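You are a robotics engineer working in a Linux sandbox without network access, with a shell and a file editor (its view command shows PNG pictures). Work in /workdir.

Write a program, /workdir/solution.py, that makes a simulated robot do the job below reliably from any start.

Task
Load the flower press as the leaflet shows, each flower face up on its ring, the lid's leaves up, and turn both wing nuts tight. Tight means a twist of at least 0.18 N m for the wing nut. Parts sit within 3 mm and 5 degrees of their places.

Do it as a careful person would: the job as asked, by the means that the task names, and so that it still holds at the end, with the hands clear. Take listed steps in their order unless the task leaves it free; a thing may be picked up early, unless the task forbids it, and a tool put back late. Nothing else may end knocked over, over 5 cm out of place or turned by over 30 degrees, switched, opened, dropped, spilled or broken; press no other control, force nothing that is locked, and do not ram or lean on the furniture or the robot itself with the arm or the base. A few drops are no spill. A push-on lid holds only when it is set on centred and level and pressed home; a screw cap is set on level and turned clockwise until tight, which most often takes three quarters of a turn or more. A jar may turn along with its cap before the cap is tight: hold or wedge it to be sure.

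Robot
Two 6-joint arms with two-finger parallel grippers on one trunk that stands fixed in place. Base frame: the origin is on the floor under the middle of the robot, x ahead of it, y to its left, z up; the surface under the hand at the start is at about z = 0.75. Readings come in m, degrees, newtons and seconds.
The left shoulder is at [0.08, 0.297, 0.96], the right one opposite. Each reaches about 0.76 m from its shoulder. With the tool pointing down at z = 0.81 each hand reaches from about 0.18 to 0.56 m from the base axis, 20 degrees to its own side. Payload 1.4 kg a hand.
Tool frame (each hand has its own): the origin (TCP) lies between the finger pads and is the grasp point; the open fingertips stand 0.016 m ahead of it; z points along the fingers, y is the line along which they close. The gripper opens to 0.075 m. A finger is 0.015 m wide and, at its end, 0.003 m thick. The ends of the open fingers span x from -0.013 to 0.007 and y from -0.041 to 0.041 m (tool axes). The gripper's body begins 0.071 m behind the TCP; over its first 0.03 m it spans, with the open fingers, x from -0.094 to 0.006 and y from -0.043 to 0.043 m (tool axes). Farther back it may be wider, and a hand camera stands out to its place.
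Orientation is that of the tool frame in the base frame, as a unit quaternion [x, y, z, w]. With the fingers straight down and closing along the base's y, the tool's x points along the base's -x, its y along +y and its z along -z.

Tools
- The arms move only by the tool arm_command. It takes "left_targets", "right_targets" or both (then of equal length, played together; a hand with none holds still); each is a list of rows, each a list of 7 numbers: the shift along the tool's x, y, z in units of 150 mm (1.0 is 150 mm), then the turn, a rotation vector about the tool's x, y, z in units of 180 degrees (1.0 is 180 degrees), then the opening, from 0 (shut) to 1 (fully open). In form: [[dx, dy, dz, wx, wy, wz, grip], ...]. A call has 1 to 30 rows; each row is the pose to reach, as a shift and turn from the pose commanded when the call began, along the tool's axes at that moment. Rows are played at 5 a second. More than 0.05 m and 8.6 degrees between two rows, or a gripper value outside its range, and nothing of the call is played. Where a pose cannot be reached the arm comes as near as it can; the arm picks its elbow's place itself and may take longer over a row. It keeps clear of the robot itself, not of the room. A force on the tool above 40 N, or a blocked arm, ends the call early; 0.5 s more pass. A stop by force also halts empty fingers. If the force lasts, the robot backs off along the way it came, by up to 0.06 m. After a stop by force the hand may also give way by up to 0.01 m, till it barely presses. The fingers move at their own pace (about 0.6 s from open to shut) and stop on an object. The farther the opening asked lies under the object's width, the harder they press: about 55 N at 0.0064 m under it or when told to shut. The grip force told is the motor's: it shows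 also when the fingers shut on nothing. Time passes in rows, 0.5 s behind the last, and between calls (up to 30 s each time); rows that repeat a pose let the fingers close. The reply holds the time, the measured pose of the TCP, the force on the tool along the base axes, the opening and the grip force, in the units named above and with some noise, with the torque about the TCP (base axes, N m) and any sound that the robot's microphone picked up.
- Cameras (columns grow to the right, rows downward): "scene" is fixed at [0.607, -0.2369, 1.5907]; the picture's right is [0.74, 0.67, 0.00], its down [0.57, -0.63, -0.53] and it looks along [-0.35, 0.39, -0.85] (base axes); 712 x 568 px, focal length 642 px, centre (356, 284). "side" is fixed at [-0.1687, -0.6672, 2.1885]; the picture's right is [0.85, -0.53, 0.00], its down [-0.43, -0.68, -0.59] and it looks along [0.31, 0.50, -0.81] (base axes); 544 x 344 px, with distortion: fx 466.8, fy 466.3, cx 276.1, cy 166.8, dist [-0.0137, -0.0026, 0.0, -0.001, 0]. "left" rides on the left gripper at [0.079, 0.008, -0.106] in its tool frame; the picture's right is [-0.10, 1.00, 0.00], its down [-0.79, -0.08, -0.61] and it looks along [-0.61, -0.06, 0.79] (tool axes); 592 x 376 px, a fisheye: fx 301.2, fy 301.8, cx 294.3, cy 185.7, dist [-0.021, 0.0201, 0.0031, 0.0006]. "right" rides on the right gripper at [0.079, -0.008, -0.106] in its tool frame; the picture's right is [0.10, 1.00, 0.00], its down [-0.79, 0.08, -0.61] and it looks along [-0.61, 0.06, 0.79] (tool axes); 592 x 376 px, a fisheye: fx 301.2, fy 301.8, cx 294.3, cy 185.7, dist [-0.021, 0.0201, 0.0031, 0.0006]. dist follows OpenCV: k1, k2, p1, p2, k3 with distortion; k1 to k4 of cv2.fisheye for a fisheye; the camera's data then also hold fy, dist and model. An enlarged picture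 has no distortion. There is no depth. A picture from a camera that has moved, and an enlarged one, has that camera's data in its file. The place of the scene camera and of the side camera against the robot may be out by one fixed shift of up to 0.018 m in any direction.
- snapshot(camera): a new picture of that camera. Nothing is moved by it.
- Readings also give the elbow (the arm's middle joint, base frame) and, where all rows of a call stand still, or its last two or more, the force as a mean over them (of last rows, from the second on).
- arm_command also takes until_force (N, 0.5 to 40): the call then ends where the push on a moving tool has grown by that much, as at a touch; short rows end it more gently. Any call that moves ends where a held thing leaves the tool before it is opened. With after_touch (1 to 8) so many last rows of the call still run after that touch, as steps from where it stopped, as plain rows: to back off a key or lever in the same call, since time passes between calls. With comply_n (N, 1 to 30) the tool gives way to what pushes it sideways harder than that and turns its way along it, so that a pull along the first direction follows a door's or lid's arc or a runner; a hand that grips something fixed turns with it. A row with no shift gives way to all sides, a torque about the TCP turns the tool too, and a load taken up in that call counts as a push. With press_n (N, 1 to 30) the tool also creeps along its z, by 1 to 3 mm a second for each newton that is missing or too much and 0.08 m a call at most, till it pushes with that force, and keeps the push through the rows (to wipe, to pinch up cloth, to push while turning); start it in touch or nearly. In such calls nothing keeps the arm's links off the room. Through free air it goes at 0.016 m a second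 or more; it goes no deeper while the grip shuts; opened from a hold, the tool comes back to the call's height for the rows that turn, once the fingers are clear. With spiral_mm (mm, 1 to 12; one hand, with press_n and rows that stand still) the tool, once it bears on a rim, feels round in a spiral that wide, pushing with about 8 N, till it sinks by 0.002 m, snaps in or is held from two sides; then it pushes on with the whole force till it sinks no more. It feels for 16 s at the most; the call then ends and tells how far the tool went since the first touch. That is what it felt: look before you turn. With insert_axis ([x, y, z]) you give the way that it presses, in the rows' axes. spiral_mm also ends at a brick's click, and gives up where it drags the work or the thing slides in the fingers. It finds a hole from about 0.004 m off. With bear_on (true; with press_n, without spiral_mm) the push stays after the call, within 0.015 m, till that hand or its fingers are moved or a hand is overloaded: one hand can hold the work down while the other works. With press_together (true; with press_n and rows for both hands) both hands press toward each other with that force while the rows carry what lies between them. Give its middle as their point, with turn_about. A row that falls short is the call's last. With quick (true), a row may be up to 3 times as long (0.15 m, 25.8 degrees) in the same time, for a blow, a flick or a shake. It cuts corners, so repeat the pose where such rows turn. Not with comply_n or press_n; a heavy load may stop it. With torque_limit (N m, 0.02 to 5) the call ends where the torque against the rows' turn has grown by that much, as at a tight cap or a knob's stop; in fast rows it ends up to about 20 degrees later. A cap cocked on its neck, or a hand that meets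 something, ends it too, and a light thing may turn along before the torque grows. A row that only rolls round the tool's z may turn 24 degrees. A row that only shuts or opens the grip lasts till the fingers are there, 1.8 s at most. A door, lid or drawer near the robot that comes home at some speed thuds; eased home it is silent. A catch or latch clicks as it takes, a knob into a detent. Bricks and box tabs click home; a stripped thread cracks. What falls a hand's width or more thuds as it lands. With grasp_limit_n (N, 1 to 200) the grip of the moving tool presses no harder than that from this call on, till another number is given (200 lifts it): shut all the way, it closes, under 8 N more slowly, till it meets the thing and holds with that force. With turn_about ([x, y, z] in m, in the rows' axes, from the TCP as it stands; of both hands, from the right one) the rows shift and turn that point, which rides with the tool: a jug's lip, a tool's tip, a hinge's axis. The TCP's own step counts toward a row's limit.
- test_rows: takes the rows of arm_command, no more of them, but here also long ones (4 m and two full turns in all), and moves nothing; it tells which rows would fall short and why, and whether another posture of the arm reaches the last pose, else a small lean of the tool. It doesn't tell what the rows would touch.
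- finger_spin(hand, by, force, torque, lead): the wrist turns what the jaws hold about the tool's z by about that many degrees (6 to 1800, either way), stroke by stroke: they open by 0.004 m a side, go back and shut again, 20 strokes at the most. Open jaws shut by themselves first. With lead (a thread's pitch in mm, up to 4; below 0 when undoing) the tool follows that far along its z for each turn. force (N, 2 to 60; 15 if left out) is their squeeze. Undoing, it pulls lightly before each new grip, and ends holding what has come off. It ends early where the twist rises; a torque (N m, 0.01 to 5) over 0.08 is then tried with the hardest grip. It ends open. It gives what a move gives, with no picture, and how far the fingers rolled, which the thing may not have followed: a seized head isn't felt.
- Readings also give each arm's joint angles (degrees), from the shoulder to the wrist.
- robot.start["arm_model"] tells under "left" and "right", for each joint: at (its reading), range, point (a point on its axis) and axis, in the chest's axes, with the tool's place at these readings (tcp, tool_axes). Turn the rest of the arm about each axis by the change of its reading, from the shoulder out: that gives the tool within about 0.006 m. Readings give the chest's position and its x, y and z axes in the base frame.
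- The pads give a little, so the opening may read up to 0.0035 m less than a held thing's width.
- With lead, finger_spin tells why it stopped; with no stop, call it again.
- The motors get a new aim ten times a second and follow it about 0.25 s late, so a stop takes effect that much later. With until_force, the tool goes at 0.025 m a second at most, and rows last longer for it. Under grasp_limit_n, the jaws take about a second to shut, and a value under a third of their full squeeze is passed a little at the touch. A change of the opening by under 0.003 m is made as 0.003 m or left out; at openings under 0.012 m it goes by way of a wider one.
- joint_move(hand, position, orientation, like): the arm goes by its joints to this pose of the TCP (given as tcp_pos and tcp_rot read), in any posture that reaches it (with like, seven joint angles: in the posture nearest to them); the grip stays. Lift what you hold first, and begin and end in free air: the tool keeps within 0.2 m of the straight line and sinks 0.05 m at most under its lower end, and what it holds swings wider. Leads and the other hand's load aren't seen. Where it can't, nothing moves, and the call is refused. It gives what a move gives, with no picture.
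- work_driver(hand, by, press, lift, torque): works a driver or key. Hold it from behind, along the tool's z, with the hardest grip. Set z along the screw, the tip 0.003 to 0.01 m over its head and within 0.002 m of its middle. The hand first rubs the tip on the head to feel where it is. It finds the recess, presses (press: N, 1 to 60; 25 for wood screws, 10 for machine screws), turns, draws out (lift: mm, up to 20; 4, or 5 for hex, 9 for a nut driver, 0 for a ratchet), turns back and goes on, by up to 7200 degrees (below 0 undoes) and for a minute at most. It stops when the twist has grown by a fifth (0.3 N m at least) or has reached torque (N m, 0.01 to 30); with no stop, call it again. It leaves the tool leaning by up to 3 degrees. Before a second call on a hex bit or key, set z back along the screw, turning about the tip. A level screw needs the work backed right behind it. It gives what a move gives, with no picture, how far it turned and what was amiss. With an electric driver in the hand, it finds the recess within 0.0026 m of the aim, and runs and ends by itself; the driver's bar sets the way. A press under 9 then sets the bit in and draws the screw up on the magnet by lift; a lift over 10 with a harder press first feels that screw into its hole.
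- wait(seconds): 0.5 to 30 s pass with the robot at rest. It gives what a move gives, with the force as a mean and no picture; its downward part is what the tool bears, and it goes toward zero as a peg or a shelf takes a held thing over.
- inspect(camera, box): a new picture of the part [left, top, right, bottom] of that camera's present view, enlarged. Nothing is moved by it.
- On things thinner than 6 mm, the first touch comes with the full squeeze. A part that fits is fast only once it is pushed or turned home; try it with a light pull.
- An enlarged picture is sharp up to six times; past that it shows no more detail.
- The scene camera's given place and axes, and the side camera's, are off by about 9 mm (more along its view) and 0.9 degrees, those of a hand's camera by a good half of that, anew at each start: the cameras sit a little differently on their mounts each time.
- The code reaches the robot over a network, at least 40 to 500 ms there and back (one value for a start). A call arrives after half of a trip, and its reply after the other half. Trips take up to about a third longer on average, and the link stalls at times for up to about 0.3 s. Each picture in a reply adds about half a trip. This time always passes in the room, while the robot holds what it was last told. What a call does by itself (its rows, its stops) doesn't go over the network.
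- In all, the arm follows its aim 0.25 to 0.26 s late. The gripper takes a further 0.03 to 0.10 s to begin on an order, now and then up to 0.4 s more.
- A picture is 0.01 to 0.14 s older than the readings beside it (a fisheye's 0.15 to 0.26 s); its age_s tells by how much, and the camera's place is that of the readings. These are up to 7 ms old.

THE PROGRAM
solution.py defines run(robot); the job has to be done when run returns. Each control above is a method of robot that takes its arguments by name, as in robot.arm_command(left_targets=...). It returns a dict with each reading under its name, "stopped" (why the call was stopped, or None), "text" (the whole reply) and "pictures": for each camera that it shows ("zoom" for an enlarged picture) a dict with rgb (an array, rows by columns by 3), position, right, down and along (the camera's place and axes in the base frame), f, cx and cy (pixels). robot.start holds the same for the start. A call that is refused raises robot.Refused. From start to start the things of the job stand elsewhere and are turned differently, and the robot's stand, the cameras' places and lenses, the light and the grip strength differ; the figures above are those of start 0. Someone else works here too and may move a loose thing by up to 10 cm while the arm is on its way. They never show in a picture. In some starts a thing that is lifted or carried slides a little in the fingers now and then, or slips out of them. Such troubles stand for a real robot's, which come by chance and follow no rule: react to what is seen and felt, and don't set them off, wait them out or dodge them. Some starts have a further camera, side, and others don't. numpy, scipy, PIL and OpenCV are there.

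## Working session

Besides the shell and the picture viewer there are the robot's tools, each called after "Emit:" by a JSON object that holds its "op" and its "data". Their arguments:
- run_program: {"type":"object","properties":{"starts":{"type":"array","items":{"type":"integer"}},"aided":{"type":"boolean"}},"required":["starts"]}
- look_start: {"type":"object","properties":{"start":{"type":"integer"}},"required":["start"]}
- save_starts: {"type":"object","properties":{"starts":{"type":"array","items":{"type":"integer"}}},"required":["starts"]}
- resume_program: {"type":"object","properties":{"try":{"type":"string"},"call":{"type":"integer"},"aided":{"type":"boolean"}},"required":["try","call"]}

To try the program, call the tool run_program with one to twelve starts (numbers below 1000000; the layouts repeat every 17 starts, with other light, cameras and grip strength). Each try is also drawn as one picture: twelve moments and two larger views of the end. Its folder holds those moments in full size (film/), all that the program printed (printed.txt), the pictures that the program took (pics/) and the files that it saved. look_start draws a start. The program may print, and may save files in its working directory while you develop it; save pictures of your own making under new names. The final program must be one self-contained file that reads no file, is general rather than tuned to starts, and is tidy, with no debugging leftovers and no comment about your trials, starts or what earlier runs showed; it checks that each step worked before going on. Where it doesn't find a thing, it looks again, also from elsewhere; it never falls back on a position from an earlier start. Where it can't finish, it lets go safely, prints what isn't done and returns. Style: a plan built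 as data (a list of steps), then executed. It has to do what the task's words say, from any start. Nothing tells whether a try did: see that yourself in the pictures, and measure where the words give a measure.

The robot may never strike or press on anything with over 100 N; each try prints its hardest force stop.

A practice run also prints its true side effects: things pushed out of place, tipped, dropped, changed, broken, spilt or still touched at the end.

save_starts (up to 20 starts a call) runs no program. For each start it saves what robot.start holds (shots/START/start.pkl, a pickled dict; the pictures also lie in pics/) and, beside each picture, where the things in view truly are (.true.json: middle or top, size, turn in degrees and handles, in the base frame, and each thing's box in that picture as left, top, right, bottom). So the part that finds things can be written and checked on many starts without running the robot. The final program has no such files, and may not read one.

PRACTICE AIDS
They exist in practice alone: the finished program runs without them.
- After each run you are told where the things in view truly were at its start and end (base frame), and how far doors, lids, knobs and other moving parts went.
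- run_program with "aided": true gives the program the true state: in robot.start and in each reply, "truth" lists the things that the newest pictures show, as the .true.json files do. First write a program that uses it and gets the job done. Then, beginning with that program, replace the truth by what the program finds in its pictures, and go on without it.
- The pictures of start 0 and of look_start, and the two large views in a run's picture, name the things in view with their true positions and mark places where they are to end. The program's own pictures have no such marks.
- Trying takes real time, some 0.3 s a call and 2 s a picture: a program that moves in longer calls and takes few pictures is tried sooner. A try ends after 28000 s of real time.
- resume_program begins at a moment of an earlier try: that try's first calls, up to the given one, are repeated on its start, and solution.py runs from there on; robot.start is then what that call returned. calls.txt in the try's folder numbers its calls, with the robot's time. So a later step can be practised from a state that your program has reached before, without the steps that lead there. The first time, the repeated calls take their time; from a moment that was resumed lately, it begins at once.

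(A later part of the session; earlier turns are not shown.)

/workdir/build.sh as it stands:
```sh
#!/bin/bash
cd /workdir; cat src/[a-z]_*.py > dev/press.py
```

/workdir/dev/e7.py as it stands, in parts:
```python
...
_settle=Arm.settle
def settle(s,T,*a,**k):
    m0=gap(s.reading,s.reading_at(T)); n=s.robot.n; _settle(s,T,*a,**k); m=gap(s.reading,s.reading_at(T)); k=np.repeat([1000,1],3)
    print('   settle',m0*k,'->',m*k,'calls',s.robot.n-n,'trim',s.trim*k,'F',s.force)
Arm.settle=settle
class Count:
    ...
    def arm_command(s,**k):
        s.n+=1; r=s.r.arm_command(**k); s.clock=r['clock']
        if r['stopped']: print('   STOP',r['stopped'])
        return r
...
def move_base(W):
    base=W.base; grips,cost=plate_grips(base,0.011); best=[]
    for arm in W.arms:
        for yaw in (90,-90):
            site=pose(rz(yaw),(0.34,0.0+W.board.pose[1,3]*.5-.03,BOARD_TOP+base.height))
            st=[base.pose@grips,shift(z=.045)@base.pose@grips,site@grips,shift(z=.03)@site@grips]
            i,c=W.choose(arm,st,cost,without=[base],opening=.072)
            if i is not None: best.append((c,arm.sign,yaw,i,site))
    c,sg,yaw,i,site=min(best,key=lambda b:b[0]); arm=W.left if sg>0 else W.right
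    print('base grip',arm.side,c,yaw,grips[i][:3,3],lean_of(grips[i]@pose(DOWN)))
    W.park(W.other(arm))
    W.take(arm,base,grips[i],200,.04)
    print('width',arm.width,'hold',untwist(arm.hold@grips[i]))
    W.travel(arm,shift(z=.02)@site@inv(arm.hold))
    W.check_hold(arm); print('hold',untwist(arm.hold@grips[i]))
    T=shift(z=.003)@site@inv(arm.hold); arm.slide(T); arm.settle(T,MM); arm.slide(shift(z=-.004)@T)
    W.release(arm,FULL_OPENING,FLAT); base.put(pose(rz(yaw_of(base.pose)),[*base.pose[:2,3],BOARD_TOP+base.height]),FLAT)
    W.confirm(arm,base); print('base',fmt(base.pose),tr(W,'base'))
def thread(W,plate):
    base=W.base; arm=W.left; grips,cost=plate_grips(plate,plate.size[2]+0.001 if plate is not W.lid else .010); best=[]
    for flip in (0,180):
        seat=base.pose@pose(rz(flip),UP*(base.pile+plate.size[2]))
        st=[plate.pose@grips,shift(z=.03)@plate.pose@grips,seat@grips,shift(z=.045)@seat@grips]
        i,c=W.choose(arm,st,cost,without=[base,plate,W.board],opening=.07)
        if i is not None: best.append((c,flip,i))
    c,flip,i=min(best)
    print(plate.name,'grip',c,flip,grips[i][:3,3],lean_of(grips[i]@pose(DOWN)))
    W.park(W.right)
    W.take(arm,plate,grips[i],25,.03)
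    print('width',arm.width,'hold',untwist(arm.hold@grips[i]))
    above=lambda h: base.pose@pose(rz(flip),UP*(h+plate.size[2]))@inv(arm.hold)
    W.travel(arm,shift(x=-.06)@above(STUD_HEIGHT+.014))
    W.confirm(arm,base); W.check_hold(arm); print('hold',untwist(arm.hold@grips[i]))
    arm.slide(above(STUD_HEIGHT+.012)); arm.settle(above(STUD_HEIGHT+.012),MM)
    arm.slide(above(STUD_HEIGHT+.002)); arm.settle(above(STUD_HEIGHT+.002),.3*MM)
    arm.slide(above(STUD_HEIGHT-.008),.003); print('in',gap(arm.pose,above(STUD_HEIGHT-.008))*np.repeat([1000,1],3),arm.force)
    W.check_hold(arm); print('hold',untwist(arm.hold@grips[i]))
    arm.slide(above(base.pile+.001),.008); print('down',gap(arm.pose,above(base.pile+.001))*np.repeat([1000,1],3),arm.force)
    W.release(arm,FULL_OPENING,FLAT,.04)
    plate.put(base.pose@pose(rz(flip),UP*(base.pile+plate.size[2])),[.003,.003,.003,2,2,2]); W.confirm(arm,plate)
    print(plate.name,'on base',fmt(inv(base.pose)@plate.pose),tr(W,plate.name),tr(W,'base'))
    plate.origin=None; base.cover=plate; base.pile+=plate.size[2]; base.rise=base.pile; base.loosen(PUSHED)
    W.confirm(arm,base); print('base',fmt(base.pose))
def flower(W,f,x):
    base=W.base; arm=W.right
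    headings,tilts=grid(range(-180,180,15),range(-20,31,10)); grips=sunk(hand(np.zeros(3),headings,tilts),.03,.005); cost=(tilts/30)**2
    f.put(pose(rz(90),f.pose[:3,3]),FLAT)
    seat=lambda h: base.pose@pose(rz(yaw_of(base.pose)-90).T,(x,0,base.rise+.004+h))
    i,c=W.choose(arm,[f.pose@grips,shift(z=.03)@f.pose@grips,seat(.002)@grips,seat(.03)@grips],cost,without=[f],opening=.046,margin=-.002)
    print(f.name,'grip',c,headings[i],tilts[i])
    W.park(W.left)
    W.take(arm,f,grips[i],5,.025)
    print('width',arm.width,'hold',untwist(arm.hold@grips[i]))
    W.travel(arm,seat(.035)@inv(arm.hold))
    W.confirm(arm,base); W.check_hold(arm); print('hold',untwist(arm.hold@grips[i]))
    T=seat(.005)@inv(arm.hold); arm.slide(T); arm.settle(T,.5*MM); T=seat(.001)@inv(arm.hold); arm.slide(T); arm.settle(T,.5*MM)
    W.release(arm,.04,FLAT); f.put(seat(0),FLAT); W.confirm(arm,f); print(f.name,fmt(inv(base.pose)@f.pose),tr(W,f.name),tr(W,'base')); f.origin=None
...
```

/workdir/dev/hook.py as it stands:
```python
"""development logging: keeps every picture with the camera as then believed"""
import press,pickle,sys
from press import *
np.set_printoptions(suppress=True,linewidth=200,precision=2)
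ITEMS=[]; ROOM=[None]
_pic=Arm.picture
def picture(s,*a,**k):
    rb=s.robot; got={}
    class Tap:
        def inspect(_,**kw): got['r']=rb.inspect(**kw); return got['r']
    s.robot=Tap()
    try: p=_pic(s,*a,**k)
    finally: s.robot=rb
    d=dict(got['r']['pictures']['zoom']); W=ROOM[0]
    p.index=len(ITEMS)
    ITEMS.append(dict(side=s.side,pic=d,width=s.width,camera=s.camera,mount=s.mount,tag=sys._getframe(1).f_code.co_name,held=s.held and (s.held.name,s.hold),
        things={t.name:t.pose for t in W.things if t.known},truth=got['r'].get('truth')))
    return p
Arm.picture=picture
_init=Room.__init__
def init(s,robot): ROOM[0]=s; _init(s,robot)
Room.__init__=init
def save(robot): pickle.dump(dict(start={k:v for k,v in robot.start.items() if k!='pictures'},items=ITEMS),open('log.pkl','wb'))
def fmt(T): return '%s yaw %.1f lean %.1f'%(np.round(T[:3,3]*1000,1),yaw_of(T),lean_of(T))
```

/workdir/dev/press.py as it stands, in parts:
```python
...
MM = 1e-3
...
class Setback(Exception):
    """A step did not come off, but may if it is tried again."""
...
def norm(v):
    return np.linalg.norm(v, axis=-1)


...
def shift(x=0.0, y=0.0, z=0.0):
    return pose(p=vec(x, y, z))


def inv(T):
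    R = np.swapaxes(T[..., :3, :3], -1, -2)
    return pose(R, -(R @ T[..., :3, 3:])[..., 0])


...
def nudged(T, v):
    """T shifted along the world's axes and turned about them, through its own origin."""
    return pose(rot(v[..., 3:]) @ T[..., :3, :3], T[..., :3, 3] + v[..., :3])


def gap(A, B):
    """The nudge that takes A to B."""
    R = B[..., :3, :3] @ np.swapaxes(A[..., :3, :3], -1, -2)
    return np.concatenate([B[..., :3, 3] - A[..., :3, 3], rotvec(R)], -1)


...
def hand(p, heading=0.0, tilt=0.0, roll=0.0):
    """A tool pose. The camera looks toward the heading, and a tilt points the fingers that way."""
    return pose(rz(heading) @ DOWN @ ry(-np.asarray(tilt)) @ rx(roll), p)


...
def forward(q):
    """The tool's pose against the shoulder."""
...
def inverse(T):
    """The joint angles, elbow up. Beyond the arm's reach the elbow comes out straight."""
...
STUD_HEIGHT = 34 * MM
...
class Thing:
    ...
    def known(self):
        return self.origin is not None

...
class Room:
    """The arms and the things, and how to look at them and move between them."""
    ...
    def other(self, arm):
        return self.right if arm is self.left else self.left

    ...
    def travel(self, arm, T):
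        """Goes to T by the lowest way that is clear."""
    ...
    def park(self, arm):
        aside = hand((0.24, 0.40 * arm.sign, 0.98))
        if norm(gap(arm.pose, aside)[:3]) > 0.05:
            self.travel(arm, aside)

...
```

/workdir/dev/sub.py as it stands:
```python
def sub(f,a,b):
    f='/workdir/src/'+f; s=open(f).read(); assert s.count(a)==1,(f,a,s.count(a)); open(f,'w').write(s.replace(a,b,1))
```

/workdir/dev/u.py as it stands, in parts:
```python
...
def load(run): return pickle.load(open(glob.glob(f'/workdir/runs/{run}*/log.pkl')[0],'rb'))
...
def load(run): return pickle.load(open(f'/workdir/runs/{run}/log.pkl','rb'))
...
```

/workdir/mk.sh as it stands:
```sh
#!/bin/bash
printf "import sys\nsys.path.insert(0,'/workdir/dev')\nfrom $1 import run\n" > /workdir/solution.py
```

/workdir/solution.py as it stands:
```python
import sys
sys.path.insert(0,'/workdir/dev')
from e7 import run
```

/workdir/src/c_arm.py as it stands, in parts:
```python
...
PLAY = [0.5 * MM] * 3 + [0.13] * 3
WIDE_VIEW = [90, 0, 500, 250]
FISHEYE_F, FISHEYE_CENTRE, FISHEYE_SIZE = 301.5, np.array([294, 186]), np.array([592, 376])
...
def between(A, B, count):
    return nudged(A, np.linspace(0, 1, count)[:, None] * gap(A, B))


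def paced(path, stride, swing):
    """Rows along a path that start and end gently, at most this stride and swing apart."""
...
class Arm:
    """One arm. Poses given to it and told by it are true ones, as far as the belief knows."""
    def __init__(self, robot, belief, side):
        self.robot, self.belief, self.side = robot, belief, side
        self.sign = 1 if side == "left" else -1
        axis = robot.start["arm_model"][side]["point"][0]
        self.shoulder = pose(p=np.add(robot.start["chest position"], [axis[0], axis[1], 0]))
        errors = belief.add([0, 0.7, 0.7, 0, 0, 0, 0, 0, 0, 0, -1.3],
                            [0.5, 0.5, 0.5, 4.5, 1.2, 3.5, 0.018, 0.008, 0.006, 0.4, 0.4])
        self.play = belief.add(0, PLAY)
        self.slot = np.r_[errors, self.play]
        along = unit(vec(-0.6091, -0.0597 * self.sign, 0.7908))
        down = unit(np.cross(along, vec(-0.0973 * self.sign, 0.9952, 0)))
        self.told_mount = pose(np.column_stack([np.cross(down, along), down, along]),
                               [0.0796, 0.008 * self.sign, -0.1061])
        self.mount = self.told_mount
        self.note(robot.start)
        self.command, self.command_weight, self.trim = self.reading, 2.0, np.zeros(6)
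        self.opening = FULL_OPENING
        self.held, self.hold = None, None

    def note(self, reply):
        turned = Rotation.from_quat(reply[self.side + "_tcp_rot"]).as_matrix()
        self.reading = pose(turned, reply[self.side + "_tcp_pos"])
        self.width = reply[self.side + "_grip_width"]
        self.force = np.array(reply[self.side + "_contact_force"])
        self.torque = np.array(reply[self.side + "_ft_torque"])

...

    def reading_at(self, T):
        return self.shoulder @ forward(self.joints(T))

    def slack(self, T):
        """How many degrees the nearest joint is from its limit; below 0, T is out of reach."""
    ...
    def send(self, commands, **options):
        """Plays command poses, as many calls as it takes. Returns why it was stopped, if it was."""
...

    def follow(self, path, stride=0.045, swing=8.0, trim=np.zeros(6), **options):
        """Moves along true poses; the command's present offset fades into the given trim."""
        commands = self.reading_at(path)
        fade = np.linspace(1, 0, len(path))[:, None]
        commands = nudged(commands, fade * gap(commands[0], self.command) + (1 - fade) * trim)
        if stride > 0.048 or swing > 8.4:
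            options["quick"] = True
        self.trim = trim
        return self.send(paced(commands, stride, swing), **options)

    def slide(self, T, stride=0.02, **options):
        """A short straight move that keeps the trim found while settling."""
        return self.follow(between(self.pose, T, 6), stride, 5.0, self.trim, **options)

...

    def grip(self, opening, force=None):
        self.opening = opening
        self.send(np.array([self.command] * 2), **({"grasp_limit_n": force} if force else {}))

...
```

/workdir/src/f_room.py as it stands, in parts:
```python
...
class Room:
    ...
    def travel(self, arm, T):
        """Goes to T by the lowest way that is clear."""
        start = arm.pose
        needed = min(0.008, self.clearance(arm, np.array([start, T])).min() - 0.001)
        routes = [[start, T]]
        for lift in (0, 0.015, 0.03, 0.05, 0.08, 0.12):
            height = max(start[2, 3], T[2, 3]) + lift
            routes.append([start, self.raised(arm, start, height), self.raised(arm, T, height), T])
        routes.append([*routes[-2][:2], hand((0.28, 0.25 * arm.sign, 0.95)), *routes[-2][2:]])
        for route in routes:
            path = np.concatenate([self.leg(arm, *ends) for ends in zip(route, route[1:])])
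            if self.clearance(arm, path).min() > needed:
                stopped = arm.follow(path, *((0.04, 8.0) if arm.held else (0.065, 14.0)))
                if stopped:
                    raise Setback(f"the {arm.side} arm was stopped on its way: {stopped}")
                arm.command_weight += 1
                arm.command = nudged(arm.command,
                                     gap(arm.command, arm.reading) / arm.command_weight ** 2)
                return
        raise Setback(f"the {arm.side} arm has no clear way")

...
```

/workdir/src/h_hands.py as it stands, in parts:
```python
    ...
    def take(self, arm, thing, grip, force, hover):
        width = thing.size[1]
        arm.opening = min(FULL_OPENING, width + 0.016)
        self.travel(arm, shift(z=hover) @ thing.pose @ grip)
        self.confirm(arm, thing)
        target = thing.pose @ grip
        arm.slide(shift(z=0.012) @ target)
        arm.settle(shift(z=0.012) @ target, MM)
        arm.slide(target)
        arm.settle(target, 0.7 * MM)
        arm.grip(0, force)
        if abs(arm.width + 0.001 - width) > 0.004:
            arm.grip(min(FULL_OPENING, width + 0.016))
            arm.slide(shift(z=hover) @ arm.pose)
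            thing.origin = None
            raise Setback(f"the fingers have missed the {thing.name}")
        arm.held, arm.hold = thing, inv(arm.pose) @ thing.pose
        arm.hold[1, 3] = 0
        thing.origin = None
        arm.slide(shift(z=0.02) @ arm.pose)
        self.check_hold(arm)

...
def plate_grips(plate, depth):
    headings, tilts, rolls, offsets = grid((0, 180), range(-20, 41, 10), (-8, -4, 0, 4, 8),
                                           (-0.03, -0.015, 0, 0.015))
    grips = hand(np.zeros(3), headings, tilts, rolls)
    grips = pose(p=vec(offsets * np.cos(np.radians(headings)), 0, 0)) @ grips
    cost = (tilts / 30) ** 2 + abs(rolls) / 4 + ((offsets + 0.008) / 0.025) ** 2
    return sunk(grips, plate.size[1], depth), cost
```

```bash
cd /workdir/dev && cat > e8.py <<'E'
from hook import *
def run(robot):
    W=Room(robot); a=W.left; k=np.repeat([1000,1],3)
    W.travel(a,hand((.34,.0,.88),-90))
    def show(t): print('%-14s'%t,gap(a.command,a.reading)*k,a.force)
    def waits(n):
        for i in range(n): a.note(robot.wait(seconds=.5)); show('  wait')
    show('travel'); waits(3)
    for d in ((0,0,-.02),(0,0,.02),(.03,0,0),(-.03,0,0)):
        T=shift(*d)@a.command; a.send(paced(between(a.command,T,3),.02,5)); show(str(d)); waits(3)
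    T=shift(0,0,-.02)@a.command; a.send(paced(between(a.command,T,3),.004,5)); show('slow'); waits(2)
    for ax in range(3):
        for s in (1,1,1,1,-1,-1,-1,-1):
            d=np.eye(3)[ax]*s*.001; r=a.reading; a.send(np.array([shift(*d)@a.command])); print('step',d*1000,'moved',(gap(r,a.reading)*k)[:3],'off',(gap(a.command,a.reading)*k)[:3])
    for i in range(3): a.send(np.array([a.command])); show('still row')
    r=robot.arm_command(left_targets=[[0,0,0,0,0,0,1]]); print(r['text'])
E
cd .. && ./mk.sh e8
```

```text
(no output)
```

Emit:
{"op": "run_program", "data": {"starts": [14]}}

```text
start 14: the program ran to its end; ended at 49 s after 51 calls; force stops 0; side effects: none; picture: runs/012_start14/film.png
truly, at the start (base frame, m): press base middle [0.395, 0.028, 0.784], turned -17.0 degrees; white blotting pad middle [0.376, 0.24, 0.777], turned -88.0 degrees; green blotting pad middle [0.471, 0.243, 0.777], turned -88.0 degrees; press lid middle [0.566, 0.246, 0.781], turned -88.0 degrees; pink cosmos middle [0.575, -0.259, 0.781], turned -88.0 degrees; yellow daisy middle [0.425, -0.264, 0.781], turned -88.0 degrees; purple aster middle [0.5, -0.261, 0.781], turned -88.0 degrees; wing nut middle [0.423, -0.12, 0.764], turned -170.0 degrees; wing nut middle [0.614, 0.036, 0.764], turned 148.0 degrees; small cotton boll middle [0.587, 0.459, 0.788], turned 180.0 degrees; statice sprig middle [0.591, 0.449, 0.793], turned 180.0 degrees; slatted rest middle [0.471, 0.243, 0.767], turned -88.0 degrees; bunny tail middle [0.604, 0.473, 0.799], turned 180.0 degrees; cotton boll middle [0.598, 0.487, 0.791], turned 180.0 degrees; seed head middle [0.606, 0.446, 0.794], turned 180.0 degrees; straw flower middle [0.62, 0.454, 0.799],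 turned 180.0 degrees
truly, at the end (base frame, m): press base middle [0.395, 0.028, 0.784], turned -17.0 degrees; white blotting pad middle [0.376, 0.24, 0.777], turned -88.0 degrees; green blotting pad middle [0.471, 0.243, 0.777], turned -88.0 degrees; press lid middle [0.566, 0.246, 0.781], turned -88.0 degrees; pink cosmos middle [0.575, -0.259, 0.781], turned -88.0 degrees; yellow daisy middle [0.425, -0.264, 0.781], turned -88.0 degrees; purple aster middle [0.5, -0.261, 0.781], turned -88.0 degrees; wing nut middle [0.423, -0.12, 0.764], turned -170.0 degrees; wing nut middle [0.614, 0.036, 0.764], turned 148.0 degrees; blue project board middle [0.472, 0.008, 0.754], turned -88.0 degrees; slatted rest middle [0.471, 0.243, 0.767], turned -88.0 degrees; drying stand middle [0.5, -0.261, 0.769], turned -88.0 degrees; flower press leaflet middle [0.765, -0.05, 0.883], turned -90.0 degrees
[0.5 0.4 0.1] off [-0.1   0.18  2.51]
step [1. 0. 0.] moved [ 0.5  0.  -0.5] off [-0.6   0.18  2.01]
step [1. 0. 0.] moved [ 0.5 -0.4 -0.5] off [-1.1  -0.22  1.51]
step [-1. -0. -0.] moved [-0.1 -0.3  0.1] off [-0.2  -0.52  1.61]
step [-1. -0. -0.] moved [-0.2 -0.2 -0.1] off [ 0.6  -0.72  1.51]
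step [-1. -0. -0.] moved [-1.3  1.2 -0.9] off [0.3  0.48 0.61]
step [-1. -0. -0.] moved [-0.7  0.  -0.5] off [0.6  0.48 0.11]
step [0. 1. 0.] moved [-0.6  1.3 -1.6] off [-0.    0.78 -1.49]
step [0. 1. 0.] moved [0. 0. 0.] off [-0.   -0.22 -1.49]
step [0. 1. 0.] moved [-0.4  2.  -1.2] off [-0.4   0.78 -2.69]
step [0. 1. 0.] moved [-0.4  1.2  0.1] off [-0.8   0.98 -2.59]
step [-0. -1. -0.] moved [-0.5 -0.4 -0.4] off [-1.3   1.58 -2.99]
step [-0. -1. -0.] moved [-0.6 -0.4  0.6] off [-1.9   2.18 -2.39]
step [-0. -1. -0.] moved [ 1.7 -2.9  2.6] off [-0.2   0.28  0.21]
step [-0. -1. -0.] moved [ 0.2 -1.5  0.8] off [-0.   -0.22  1.01]
step [0. 0. 1.] moved [0.7 0.  1.5] off [ 0.7  -0.22  1.51]
step [0. 0. 1.] moved [0.1 0.6 0. ] off [0.8  0.38 0.51]
step [0. 0. 1.] moved [ 0.1 -0.3  1.5] off [0.9  0.08 1.01]
step [0. 0. 1.] moved [0.1 0.1 0.2] off [1.   0.18 0.21]
step [-0. -0. -1.] moved [-0.3 -0.3 -0.3] off [ 0.7  -0.12  0.91]
step [-0. -0. -1.] moved [ 0.3  0.4 -0.3] off [1.   0.28 1.61]
step [-0. -0. -1.] moved [-0.3 -0.2  0. ] off [0.7  0.08 2.61]
step [-0. -0. -1.] moved [-0.1  0.3 -1. ] off [0.6  0.38 2.61]
still row      [ 0.4   0.28  2.71  0.11 -0.07 -0.19] [ 0.3 -0.3  0.2]
still row      [ 0.4   0.28  2.71  0.11 -0.07 -0.19] [-0.3 -0.3  0.6]
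still row      [ 0.4   0.28  2.71  0.11 -0.07 -0.19] [0.3 0.7 0.1]
clock: 49.3
left_tcp_pos: [0.3412, -0.0032, 0.8639]
left_tcp_rot: [0.708, 0.706, -0.008, 0.004]
left_contact_force: [-0.8, 0.3, 0.8]
left_mean force: [-0.35, 0.39, 0.49]
left_ft_torque: [0.01, -0.02, 0.0]
left_grip_width: 0.075
left_gripper_force: 0.2
left_joint angles: [50.7, 42.3, 0.0, 73.0, 64.1, 89.2, -39.5]
left_elbow: [0.1851, 0.147, 1.1551]
right_tcp_pos: [0.2508, -0.4759, 0.9768]
right_tcp_rot: [0.002, 1.0, -0.009, -0.001]
right_contact_force: [-0.4, -0.8, 0.0]
right_mean force: [0.06, -0.11, -0.12]
right_ft_torque: [-0.03, 0.02, -0.02]
right_grip_width: 0.075
right_gripper_force: 0.1
right_joint angles: [-36.4, 4.1, 0.0, 101.0, 74.3, 90.8, -36.2]
right_elbow: [0.091, -0.3231, 1.2231]
left joints allow a turn about the tool's z of: [80.0, -160.0]
chest position: [-0.0002, -0.0001, 0.9599]
chest axes: [[1.0, 0.0, 0.0], [0.0, 1.0, 0.0], [0.0, 0.0, 1.0]]
```

```bash
cd /workdir && head -26 runs/012_start14/printed.txt
```

```text
travel         [-0.9  -0.12  1.11  0.11 -0.22  0.3 ] [-1.4  2.6 -0.5]
  wait         [-0.8  -0.12  1.31 -0.05 -0.22  0.3 ] [-0.8  0.9 -0.3]
  wait         [-0.8  -0.22  1.31 -0.05 -0.22  0.3 ] [-1.1  0.4 -0.5]
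  wait         [-0.8  -0.22  1.31 -0.05 -0.22  0.3 ] [-1.1  0.8  0.3]
(0, 0, -0.02)  [ 0.9  -0.22  3.81  0.03 -0.3   0.38] [ 1.6 -2.2  0.8]
  wait         [ 0.2  -0.82  3.71 -0.05 -0.22  0.3 ] [ 0.5 -0.2  0.4]
  wait         [ 0.2  -0.82  3.71 -0.05 -0.22  0.3 ] [0.  0.1 0.6]
  wait         [ 0.2  -0.82  3.71 -0.05 -0.22  0.3 ] [-0.4  0.7  0.3]
(0, 0, 0.02)   [ 0.1   1.98 -3.39  0.84  0.34  0.29] [-1.4  2.3 -2.1]
  wait         [-0.7   0.78 -3.29  0.68  0.34  0.13] [ 0.   0.2 -0.2]
  wait         [-0.7   0.78 -3.19  0.68  0.34  0.13] [ 0.1 -0.6  0.4]
  wait         [-0.7   0.68 -3.09  0.68  0.34  0.13] [-0.5  0.  -1.1]
(0.03, 0, 0)   [-2.3   0.58  0.41  0.19 -0.15 -0.02] [-1.3  0.7 -0.7]
  wait         [-2.2   0.48  0.51  0.19 -0.15 -0.02] [-0.5  1.4 -0.2]
  wait         [-2.2   0.48  0.51  0.19 -0.15 -0.02] [-0.3  1.3 -0.3]
  wait         [-2.2   0.48  0.51  0.19 -0.15 -0.02] [-0.6  0.2 -0.3]
(-0.03, 0, 0)  [ 0.4  -0.32 -1.79  0.51  0.18 -0.19] [ 3.3 -3.1  1.3]
  wait         [ 0.4   0.08 -2.09  0.59  0.26 -0.19] [ 1.1 -0.6  0.2]
  wait         [ 0.4   0.08 -2.09  0.59  0.26 -0.19] [ 0.6 -1.6 -1.2]
  wait         [ 0.3   0.08 -2.09  0.59  0.26 -0.19] [ 0.2 -0.3  0.2]
slow           [ 1.   -0.22  3.01  0.03 -0.15 -0.19] [-0.2  0.1  0. ]
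  wait         [ 1.   -0.22  3.01  0.03 -0.15 -0.19] [-0.5 -0.3  0.7]
  wait         [ 1.   -0.22  2.91  0.03 -0.15 -0.19] [0.1 0.1 0.5]
step [1. 0. 0.] moved [ 0.4  0.  -0.5] off [ 0.4  -0.22  2.41]
step [1. 0. 0.] moved [0.5 0.4 0.1] off [-0.1   0.18  2.51]
step [1. 0. 0.] moved [ 0.5  0.  -0.5] off [-0.6   0.18  2.01]
```

```bash
cd /workdir/dev && cat > e8.py <<'E'
from hook import *
import pickle
def run(robot):
    W=Room(robot); rng=np.random.default_rng(1); out=[]
    for a in W.arms:
        W.park(W.other(a))
        for c in (hand((.34,.0,.88),-90*a.sign),hand((.5,.25*a.sign,.88),0,20),hand((.27,.1*a.sign,.88),0,-10)):
            W.travel(a,c); C=a.command; q=lambda T: inverse(inv(a.shoulder)@T)
            for i in range(14):
                T=nudged(C,rng.uniform(-1,1,6)*np.repeat([.012,4],3)); c0=a.command; r0=a.reading
                slow=i%2
                a.send(np.concatenate([paced(between(a.command,T,3),.006 if slow else .02,2 if slow else 5),[T]])); r1=a.reading
                a.note(robot.wait(seconds=.5)); out.append((a.side,slow,q(c0),q(r0),q(T),q(r1),q(a.reading)))
    pickle.dump(out,open('hys.pkl','wb'))
E
cd .. && ./mk.sh e8
```

```text
(no output)
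```

Emit:
{"op": "run_program", "data": {"starts": [14,5,40]}}

```text
start 14: the program ran to its end; ended at 235 s after 176 calls; force stops 0; side effects: none; picture: runs/013_start14/film.png
truly, at the start (base frame, m): press base middle [0.395, 0.028, 0.784], turned -17.0 degrees; white blotting pad middle [0.376, 0.24, 0.777], turned -88.0 degrees; green blotting pad middle [0.471, 0.243, 0.777], turned -88.0 degrees; press lid middle [0.566, 0.246, 0.781], turned -88.0 degrees; pink cosmos middle [0.575, -0.259, 0.781], turned -88.0 degrees; yellow daisy middle [0.425, -0.264, 0.781], turned -88.0 degrees; purple aster middle [0.5, -0.261, 0.781], turned -88.0 degrees; wing nut middle [0.423, -0.12, 0.764], turned -170.0 degrees; wing nut middle [0.614, 0.036, 0.764], turned 148.0 degrees; small cotton boll middle [0.587, 0.459, 0.788], turned 180.0 degrees; statice sprig middle [0.591, 0.449, 0.793], turned 180.0 degrees; slatted rest middle [0.471, 0.243, 0.767], turned -88.0 degrees; bunny tail middle [0.604, 0.473, 0.799], turned 180.0 degrees; cotton boll middle [0.598, 0.487, 0.791], turned 180.0 degrees; seed head middle [0.606, 0.446, 0.794], turned 180.0 degrees; straw flower middle [0.62, 0.454, 0.799], turned 180.0 degrees
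truly, at the end (base frame, m): press base middle [0.395, 0.028, 0.784], turned -17.0 degrees; white blotting pad middle [0.376, 0.24, 0.777], turned -88.0 degrees; green blotting pad middle [0.471, 0.243, 0.777], turned -88.0 degrees; press lid middle [0.566, 0.246, 0.781], turned -88.0 degrees; pink cosmos middle [0.575, -0.259, 0.781], turned -88.0 degrees; yellow daisy middle [0.425, -0.264, 0.781], turned -88.0 degrees; purple aster middle [0.5, -0.261, 0.781], turned -88.0 degrees; wing nut middle [0.423, -0.12, 0.764], turned -170.0 degrees; wing nut middle [0.614, 0.036, 0.764], turned 148.0 degrees; blue project board middle [0.472, 0.008, 0.754], turned -88.0 degrees; drying stand middle [0.5, -0.261, 0.769], turned -88.0 degrees; slatted rest middle [0.471, 0.243, 0.767], turned -88.0 degrees; statice sprig middle [0.591, 0.449, 0.793], turned 180.0 degrees; small cotton boll middle [0.587, 0.459, 0.788], turned 180.0 degrees; bunny tail middle [0.604, 0.473, 0.799], turned 180.0 degrees; seed head middle [0.606, 0.446, 0.794], turned 180.0 degrees

start 5: the program ran to its end; ended at 271 s after 176 calls; force stops 0; side effects: none; picture: runs/013_start5/film.png
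truly, at the start (base frame, m): press base middle [0.547, 0.033, 0.784], turned -22.0 degrees; white blotting pad middle [0.359, 0.366, 0.777], turned -88.0 degrees; green blotting pad middle [0.454, 0.369, 0.777], turned -88.0 degrees; press lid middle [0.549, 0.372, 0.781], turned -88.0 degrees; pink cosmos middle [0.559, -0.133, 0.781], turned -88.0 degrees; yellow daisy middle [0.409, -0.137, 0.781], turned -88.0 degrees; purple aster middle [0.484, -0.135, 0.781], turned -88.0 degrees; wing nut middle [0.479, 0.231, 0.764], turned 78.0 degrees; wing nut middle [0.332, 0.161, 0.764], turned 60.0 degrees; blue project board middle [0.456, 0.134, 0.754], turned -88.0 degrees; slatted rest middle [0.454, 0.369, 0.767], turned -88.0 degrees; drying stand middle [0.484, -0.135, 0.769], turned -88.0 degrees
truly, at the end (base frame, m): press base middle [0.547, 0.033, 0.784], turned -22.0 degrees; white blotting pad middle [0.359, 0.366, 0.777], turned -88.0 degrees; green blotting pad middle [0.454, 0.369, 0.777], turned -88.0 degrees; press lid middle [0.549, 0.372, 0.781], turned -88.0 degrees; pink cosmos middle [0.559, -0.133, 0.781], turned -88.0 degrees; yellow daisy middle [0.409, -0.137, 0.781], turned -88.0 degrees; purple aster middle [0.484, -0.135, 0.781], turned -88.0 degrees; wing nut middle [0.479, 0.231, 0.764], turned 78.0 degrees; wing nut middle [0.332, 0.161, 0.764], turned 60.0 degrees; drying stand middle [0.484, -0.135, 0.769], turned -88.0 degrees; slatted rest middle [0.454, 0.369, 0.767], turned -88.0 degrees; blue project board middle [0.456, 0.134, 0.754], turned -88.0 degrees; statice sprig middle [0.591, 0.549, 0.793], turned 180.0 degrees; small cotton boll middle [0.587, 0.559, 0.788], turned 180.0 degrees; seed head middle [0.606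, 0.546, 0.794], turned 180.0 degrees; bunny tail middle [0.604, 0.573, 0.799], turned 180.0 degrees

start 40: the program ran to its end; ended at 306 s after 176 calls; force stops 0; side effects: none; picture: runs/013_start40/film.png
truly, at the start (base frame, m): press base middle [0.417, -0.038, 0.784], turned 87.0 degrees; white blotting pad middle [0.277, 0.18, 0.777], turned -90.0 degrees; green blotting pad middle [0.372, 0.18, 0.777], turned -90.0 degrees; press lid middle [0.467, 0.181, 0.781], turned -90.0 degrees; pink cosmos middle [0.465, -0.324, 0.781], turned -90.0 degrees; yellow daisy middle [0.315, -0.325, 0.781], turned -90.0 degrees; purple aster middle [0.39, -0.324, 0.781], turned -90.0 degrees; wing nut middle [0.268, -0.124, 0.764], turned -51.0 degrees; wing nut middle [0.515, -0.121, 0.764], turned 127.0 degrees; drying stand middle [0.39, -0.324, 0.769], turned -90.0 degrees; blue project board middle [0.369, -0.055, 0.754], turned -90.0 degrees; slatted rest middle [0.372, 0.18, 0.767], turned -90.0 degrees; flower press leaflet middle [0.659, -0.108, 0.883], turned -90.0 degrees
truly, at the end (base frame, m): press base middle [0.417, -0.038, 0.784], turned 87.0 degrees; white blotting pad middle [0.277, 0.18, 0.777], turned -90.0 degrees; green blotting pad middle [0.372, 0.18, 0.777], turned -90.0 degrees; press lid middle [0.467, 0.181, 0.781], turned -90.0 degrees; pink cosmos middle [0.465, -0.324, 0.781], turned -90.0 degrees; yellow daisy middle [0.315, -0.325, 0.781], turned -90.0 degrees; purple aster middle [0.39, -0.324, 0.781], turned -90.0 degrees; wing nut middle [0.268, -0.124, 0.764], turned -51.0 degrees; wing nut middle [0.515, -0.121, 0.764], turned 127.0 degrees; blue project board middle [0.369, -0.055, 0.754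], turned -90.0 degrees; drying stand middle [0.39, -0.324, 0.769], turned -90.0 degrees; statice sprig middle [0.491, 0.399, 0.793], turned 180.0 degrees; slatted rest middle [0.372, 0.18, 0.767], turned -90.0 degrees; small cotton boll middle [0.487, 0.409, 0.788], turned 180.0 degrees; bunny tail middle [0.504, 0.423, 0.799], turned 180.0 degrees; cotton boll middle [0.498, 0.437, 0.791], turned 180.0 degrees
```

```bash
cd /workdir/dev && cat > t5.py <<'E'
import pickle,numpy as np
np.set_printoptions(suppress=True,linewidth=200,precision=2)
for n in (14,5,40):
    D=pickle.load(open(f'../runs/013_start{n}/hys.pkl','rb'))
    for side in ('left','right'):
        d=[x for x in D if x[0]==side]; slow=np.array([x[1] for x in d]); c0,r0,c1,r1,r2=[np.array([x[k] for x in d]) for k in range(2,7)]
        print(n,side,'late move rms',np.sqrt(((r2-r1)**2).mean(0)))
        for g in range(3):
            s=slice(14*g,14*g+14); dl=[];b=[];res=[]
            for j in range(6):
                m=abs(c1-c0)[s,j]>(.5 if j==0 else 1); A=np.column_stack([np.sign(c1-c0)[s,j],np.ones(14)])[m]; y=(c1-r2)[s,j][m]
                x=np.linalg.lstsq(A,y,rcond=None)[0]; dl.append(x[0]); b.append(x[1]); res.append((y-A@x).std())
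            print('   delta',np.array(dl),'bias',np.array(b),'res',np.array(res))
E
python t5.py
```

```text
14 left late move rms [0.04 0.07 0.12 0.1  0.04 0.03]
   delta [0.14 0.44 0.34 0.26 0.25 0.21] bias [ 0.01  0.   -0.26  0.18  0.03  0.14] res [0.12 0.1  0.3  0.24 0.1  0.16]
   delta [0.18 0.4  0.32 0.28 0.24 0.34] bias [ 0.03 -0.11 -0.09 -0.02 -0.05  0.01] res [0.12 0.16 0.21 0.19 0.15 0.13]
   delta [0.21 0.28 0.23 0.3  0.33 0.24] bias [ 0.04 -0.1  -0.09  0.16 -0.06 -0.06] res [0.08 0.15 0.24 0.19 0.08 0.12]
14 right late move rms [0.04 0.04 0.06 0.05 0.04 0.04]
   delta [0.16 0.54 0.32 0.28 0.27 0.26] bias [-0.09 -0.13 -0.1   0.13 -0.06  0.01] res [0.1  0.18 0.39 0.25 0.11 0.16]
   delta [0.21 0.45 0.27 0.24 0.39 0.24] bias [-0.13 -0.15 -0.02  0.01  0.07 -0.  ] res [0.08 0.2  0.32 0.27 0.13 0.12]
   delta [0.2  0.29 0.19 0.24 0.26 0.18] bias [-0.14 -0.06 -0.1   0.04 -0.02  0.09] res [0.13 0.19 0.21 0.17 0.13 0.16]
5 left late move rms [0.04 0.06 0.09 0.08 0.04 0.07]
   delta [0.15 0.36 0.06 0.12 0.26 0.15] bias [-0.04 -0.04 -0.06 -0.01  0.04  0.01] res [0.03 0.14 0.24 0.28 0.1  0.13]
   delta [0.15 0.46 0.2  0.14 0.28 0.26] bias [ 0.02 -0.2   0.15 -0.06 -0.05 -0.07] res [0.06 0.1  0.19 0.17 0.14 0.09]
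   delta [0.17 0.24 0.12 0.   0.3  0.21] bias [-0.   -0.07  0.04 -0.05  0.07 -0.03] res [0.11 0.13 0.16 0.13 0.09 0.14]
5 right late move rms [0.04 0.04 0.06 0.06 0.03 0.03]
   delta [0.13 0.42 0.13 0.2  0.2  0.2 ] bias [-0.05 -0.07 -0.07  0.1  -0.01 -0.06] res [0.06 0.16 0.25 0.23 0.14 0.12]
   delta [0.19 0.57 0.44 0.38 0.29 0.29] bias [-0.13 -0.06 -0.02 -0.15  0.08  0.12] res [0.06 0.22 0.32 0.26 0.12 0.12]
   delta [0.17 0.4  0.25 0.21 0.24 0.26] bias [-0.08 -0.1  -0.08  0.03  0.    0.02] res [0.1  0.18 0.18 0.16 0.12 0.14]
40 left late move rms [0.05 0.04 0.06 0.06 0.04 0.03]
   delta [0.18 0.35 0.22 0.34 0.3  0.17] bias [-0.02 -0.   -0.1   0.01 -0.   -0.02] res [0.09 0.22 0.51 0.37 0.08 0.17]
   delta [0.17 0.38 0.1  0.23 0.26 0.27] bias [ 0.09 -0.09 -0.03  0.05 -0.07 -0.09] res [0.07 0.16 0.31 0.2  0.09 0.1 ]
   delta [0.07 0.26 0.15 0.07 0.2  0.16] bias [ 0.1  -0.21  0.12 -0.01 -0.04 -0.17] res [0.12 0.11 0.17 0.17 0.12 0.15]
40 right late move rms [0.04 0.03 0.05 0.05 0.03 0.04]
   delta [0.16 0.33 0.19 0.13 0.27 0.27] bias [-0.09 -0.19  0.09 -0.11 -0.03  0.01] res [0.14 0.17 0.25 0.15 0.14 0.17]
   delta [0.15 0.47 0.28 0.3  0.22 0.19] bias [-0.11 -0.11 -0.09 -0.03  0.04 -0.  ] res [0.08 0.19 0.29 0.24 0.12 0.13]
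   delta [0.22 0.28 0.2  0.17 0.29 0.29] bias [-0.09 -0.04 -0.27  0.11 -0.03  0.11] res [0.1  0.11 0.15 0.21 0.09 0.08]
```

```bash
cd /workdir/dev && cat > ed.py <<'E'
from sub import sub
s=open('../src/c_arm.py').read()
a=s.index('    def follow('); b=s.index('    def grip(')
s=s[:a]+'''    def follow(self, rows, **options):
        """Moves through true poses. Each joint is aimed ahead of its place by its friction."""
        now, aimed = inverse(inv(self.shoulder) @ np.array([self.reading, self.command]))
        lead = np.clip(aimed - now, -2.5 * FRICTION, 2.5 * FRICTION)
        joints, commands = self.joints(rows), []
        for q, step in zip(joints, np.diff(joints, axis=0, prepend=[now])):
            way = np.sign(step)
            lead = lead + way * np.clip(FRICTION - way * lead, 0, 4 * abs(step))
            commands.append(self.shoulder @ forward(q + lead))
        return self.send(np.array(commands), **options)

    def slide(self, T, stride=0.015, **options):
        """A short straight move."""
        rows = paced(between(self.pose, T, 6), stride, 5.0)
        return self.follow(np.concatenate([rows, [T]]), **options)

    def settle(self, T, within=0.5 * MM, axes=(1, 1, 1, 1, 1, 1)):
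        """Moves to T and corrects, until the readings put the tool there along these world axes."""
        for _ in range(6):
            miss = gap(self.pose, T) * axes
            if norm(miss[:3]) < within and norm(miss[3:]) < 0.2 + 0.5 * within / MM:
                break
            self.slide(nudged(self.pose, miss))

'''+s[b:]
open('../src/c_arm.py','w').write(s)
sub('c_arm.py','self.command, self.command_weight, self.trim = self.reading, 2.0, np.zeros(6)','self.command, self.command_weight = self.reading, 1.0')
sub('c_arm.py','''WIDE_VIEW =''','''FRICTION = np.array([0.15, 0.36, 0.2, 0.2, 0.24, 0.2])
WIDE_VIEW =''')
sub('c_arm.py','''    def reading_at(self, T):
        return self.shoulder @ forward(self.joints(T))

''','')
sub('f_room.py','''                stopped = arm.follow(path, *((0.04, 8.0) if arm.held else (0.065, 14.0)))
                if stopped:
                    raise Setback(f"the {arm.side} arm was stopped on its way: {stopped}")
                arm.command_weight += 1
                arm.command = nudged(arm.command,
                                     gap(arm.command, arm.reading) / arm.command_weight ** 2)
                return
''','''                return arm.sweep(path)
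''')
sub('c_arm.py','''    def slide(self, T,''','''    def sweep(self, path):
        """A long move through free air. Its miss tells how well the commanded pose is known."""
        pace = (0.04, 7.0) if self.held else (0.065, 14.0)
        stopped = self.follow(paced(path, *pace), quick=not self.held)
        if stopped:
            raise Setback(f"the {self.side} arm was stopped on its way: {stopped}")
        self.command_weight = min(self.command_weight + 1, 6)
        self.command = nudged(self.command, gap(path[-1], self.pose) / self.command_weight)

    def slide(self, T,''')
sub('h_hands.py','''        arm.slide(shift(z=0.012) @ target)
        arm.settle(shift(z=0.012) @ target, MM)
        arm.slide(target)
        arm.settle(target, 0.7 * MM)
''','''        arm.settle(shift(z=0.012) @ target, 2 * MM)
        arm.settle(target, MM)
''')
E
python ed.py
python - <<'E'
s=open('e7.py').read()
s=s.replace("""    m0=gap(s.reading,s.reading_at(T)); n=s.robot.n; _settle(s,T,*a,**k); m=gap(s.reading,s.reading_at(T)); k=np.repeat([1000,1],3)
    print('   settle',m0*k,'->',m*k,'calls',s.robot.n-n,'trim',s.trim*k,'F',s.force)
""","""    s.log=[]; _settle(s,T,*a,**k)
    print('   settle',a,[np.round(gap(p,T)[:3]*1000,1).tolist() for p in s.log],gap(s.pose,T)[3:],'F',s.force)
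_slide=Arm.slide
def slide(s,*a,**k):
    r=_slide(s,*a,**k); s.__dict__.setdefault('log',[]).append(s.pose); return r
Arm.slide=slide
""")
s=s.replace("arm.slide(T); arm.settle(T","arm.settle(T").replace("arm.slide(above(STUD_HEIGHT+.012)); arm.settle(above(STUD_HEIGHT+.012),MM)","arm.settle(above(STUD_HEIGHT+.012),2*MM)").replace("arm.slide(above(STUD_HEIGHT+.002)); arm.settle(above(STUD_HEIGHT+.002),.3*MM)","arm.settle(above(STUD_HEIGHT+.003),.4*MM,(1,1,.3,1,1,1))")
s=s.replace("    W.park(W.right)\n","").replace("    W.park(W.left)\n    W.take","    W.take").replace("base=W.base; arm=W.left;","W.park(W.right); base=W.base; arm=W.left;").replace("base=W.base; arm=W.right\n","W.park(W.left); base=W.base; arm=W.right\n")
s=s.replace("    base=W.base; grips,cost=plate_grips(base,0.011)","    W.park(W.right); base=W.base; grips,cost=plate_grips(base,0.011)")
open('e7.py','w').write(s)
E
cd .. && ./build.sh && ./mk.sh e7 && cd dev && python -c "import e7"
```

```text
(no output)
```

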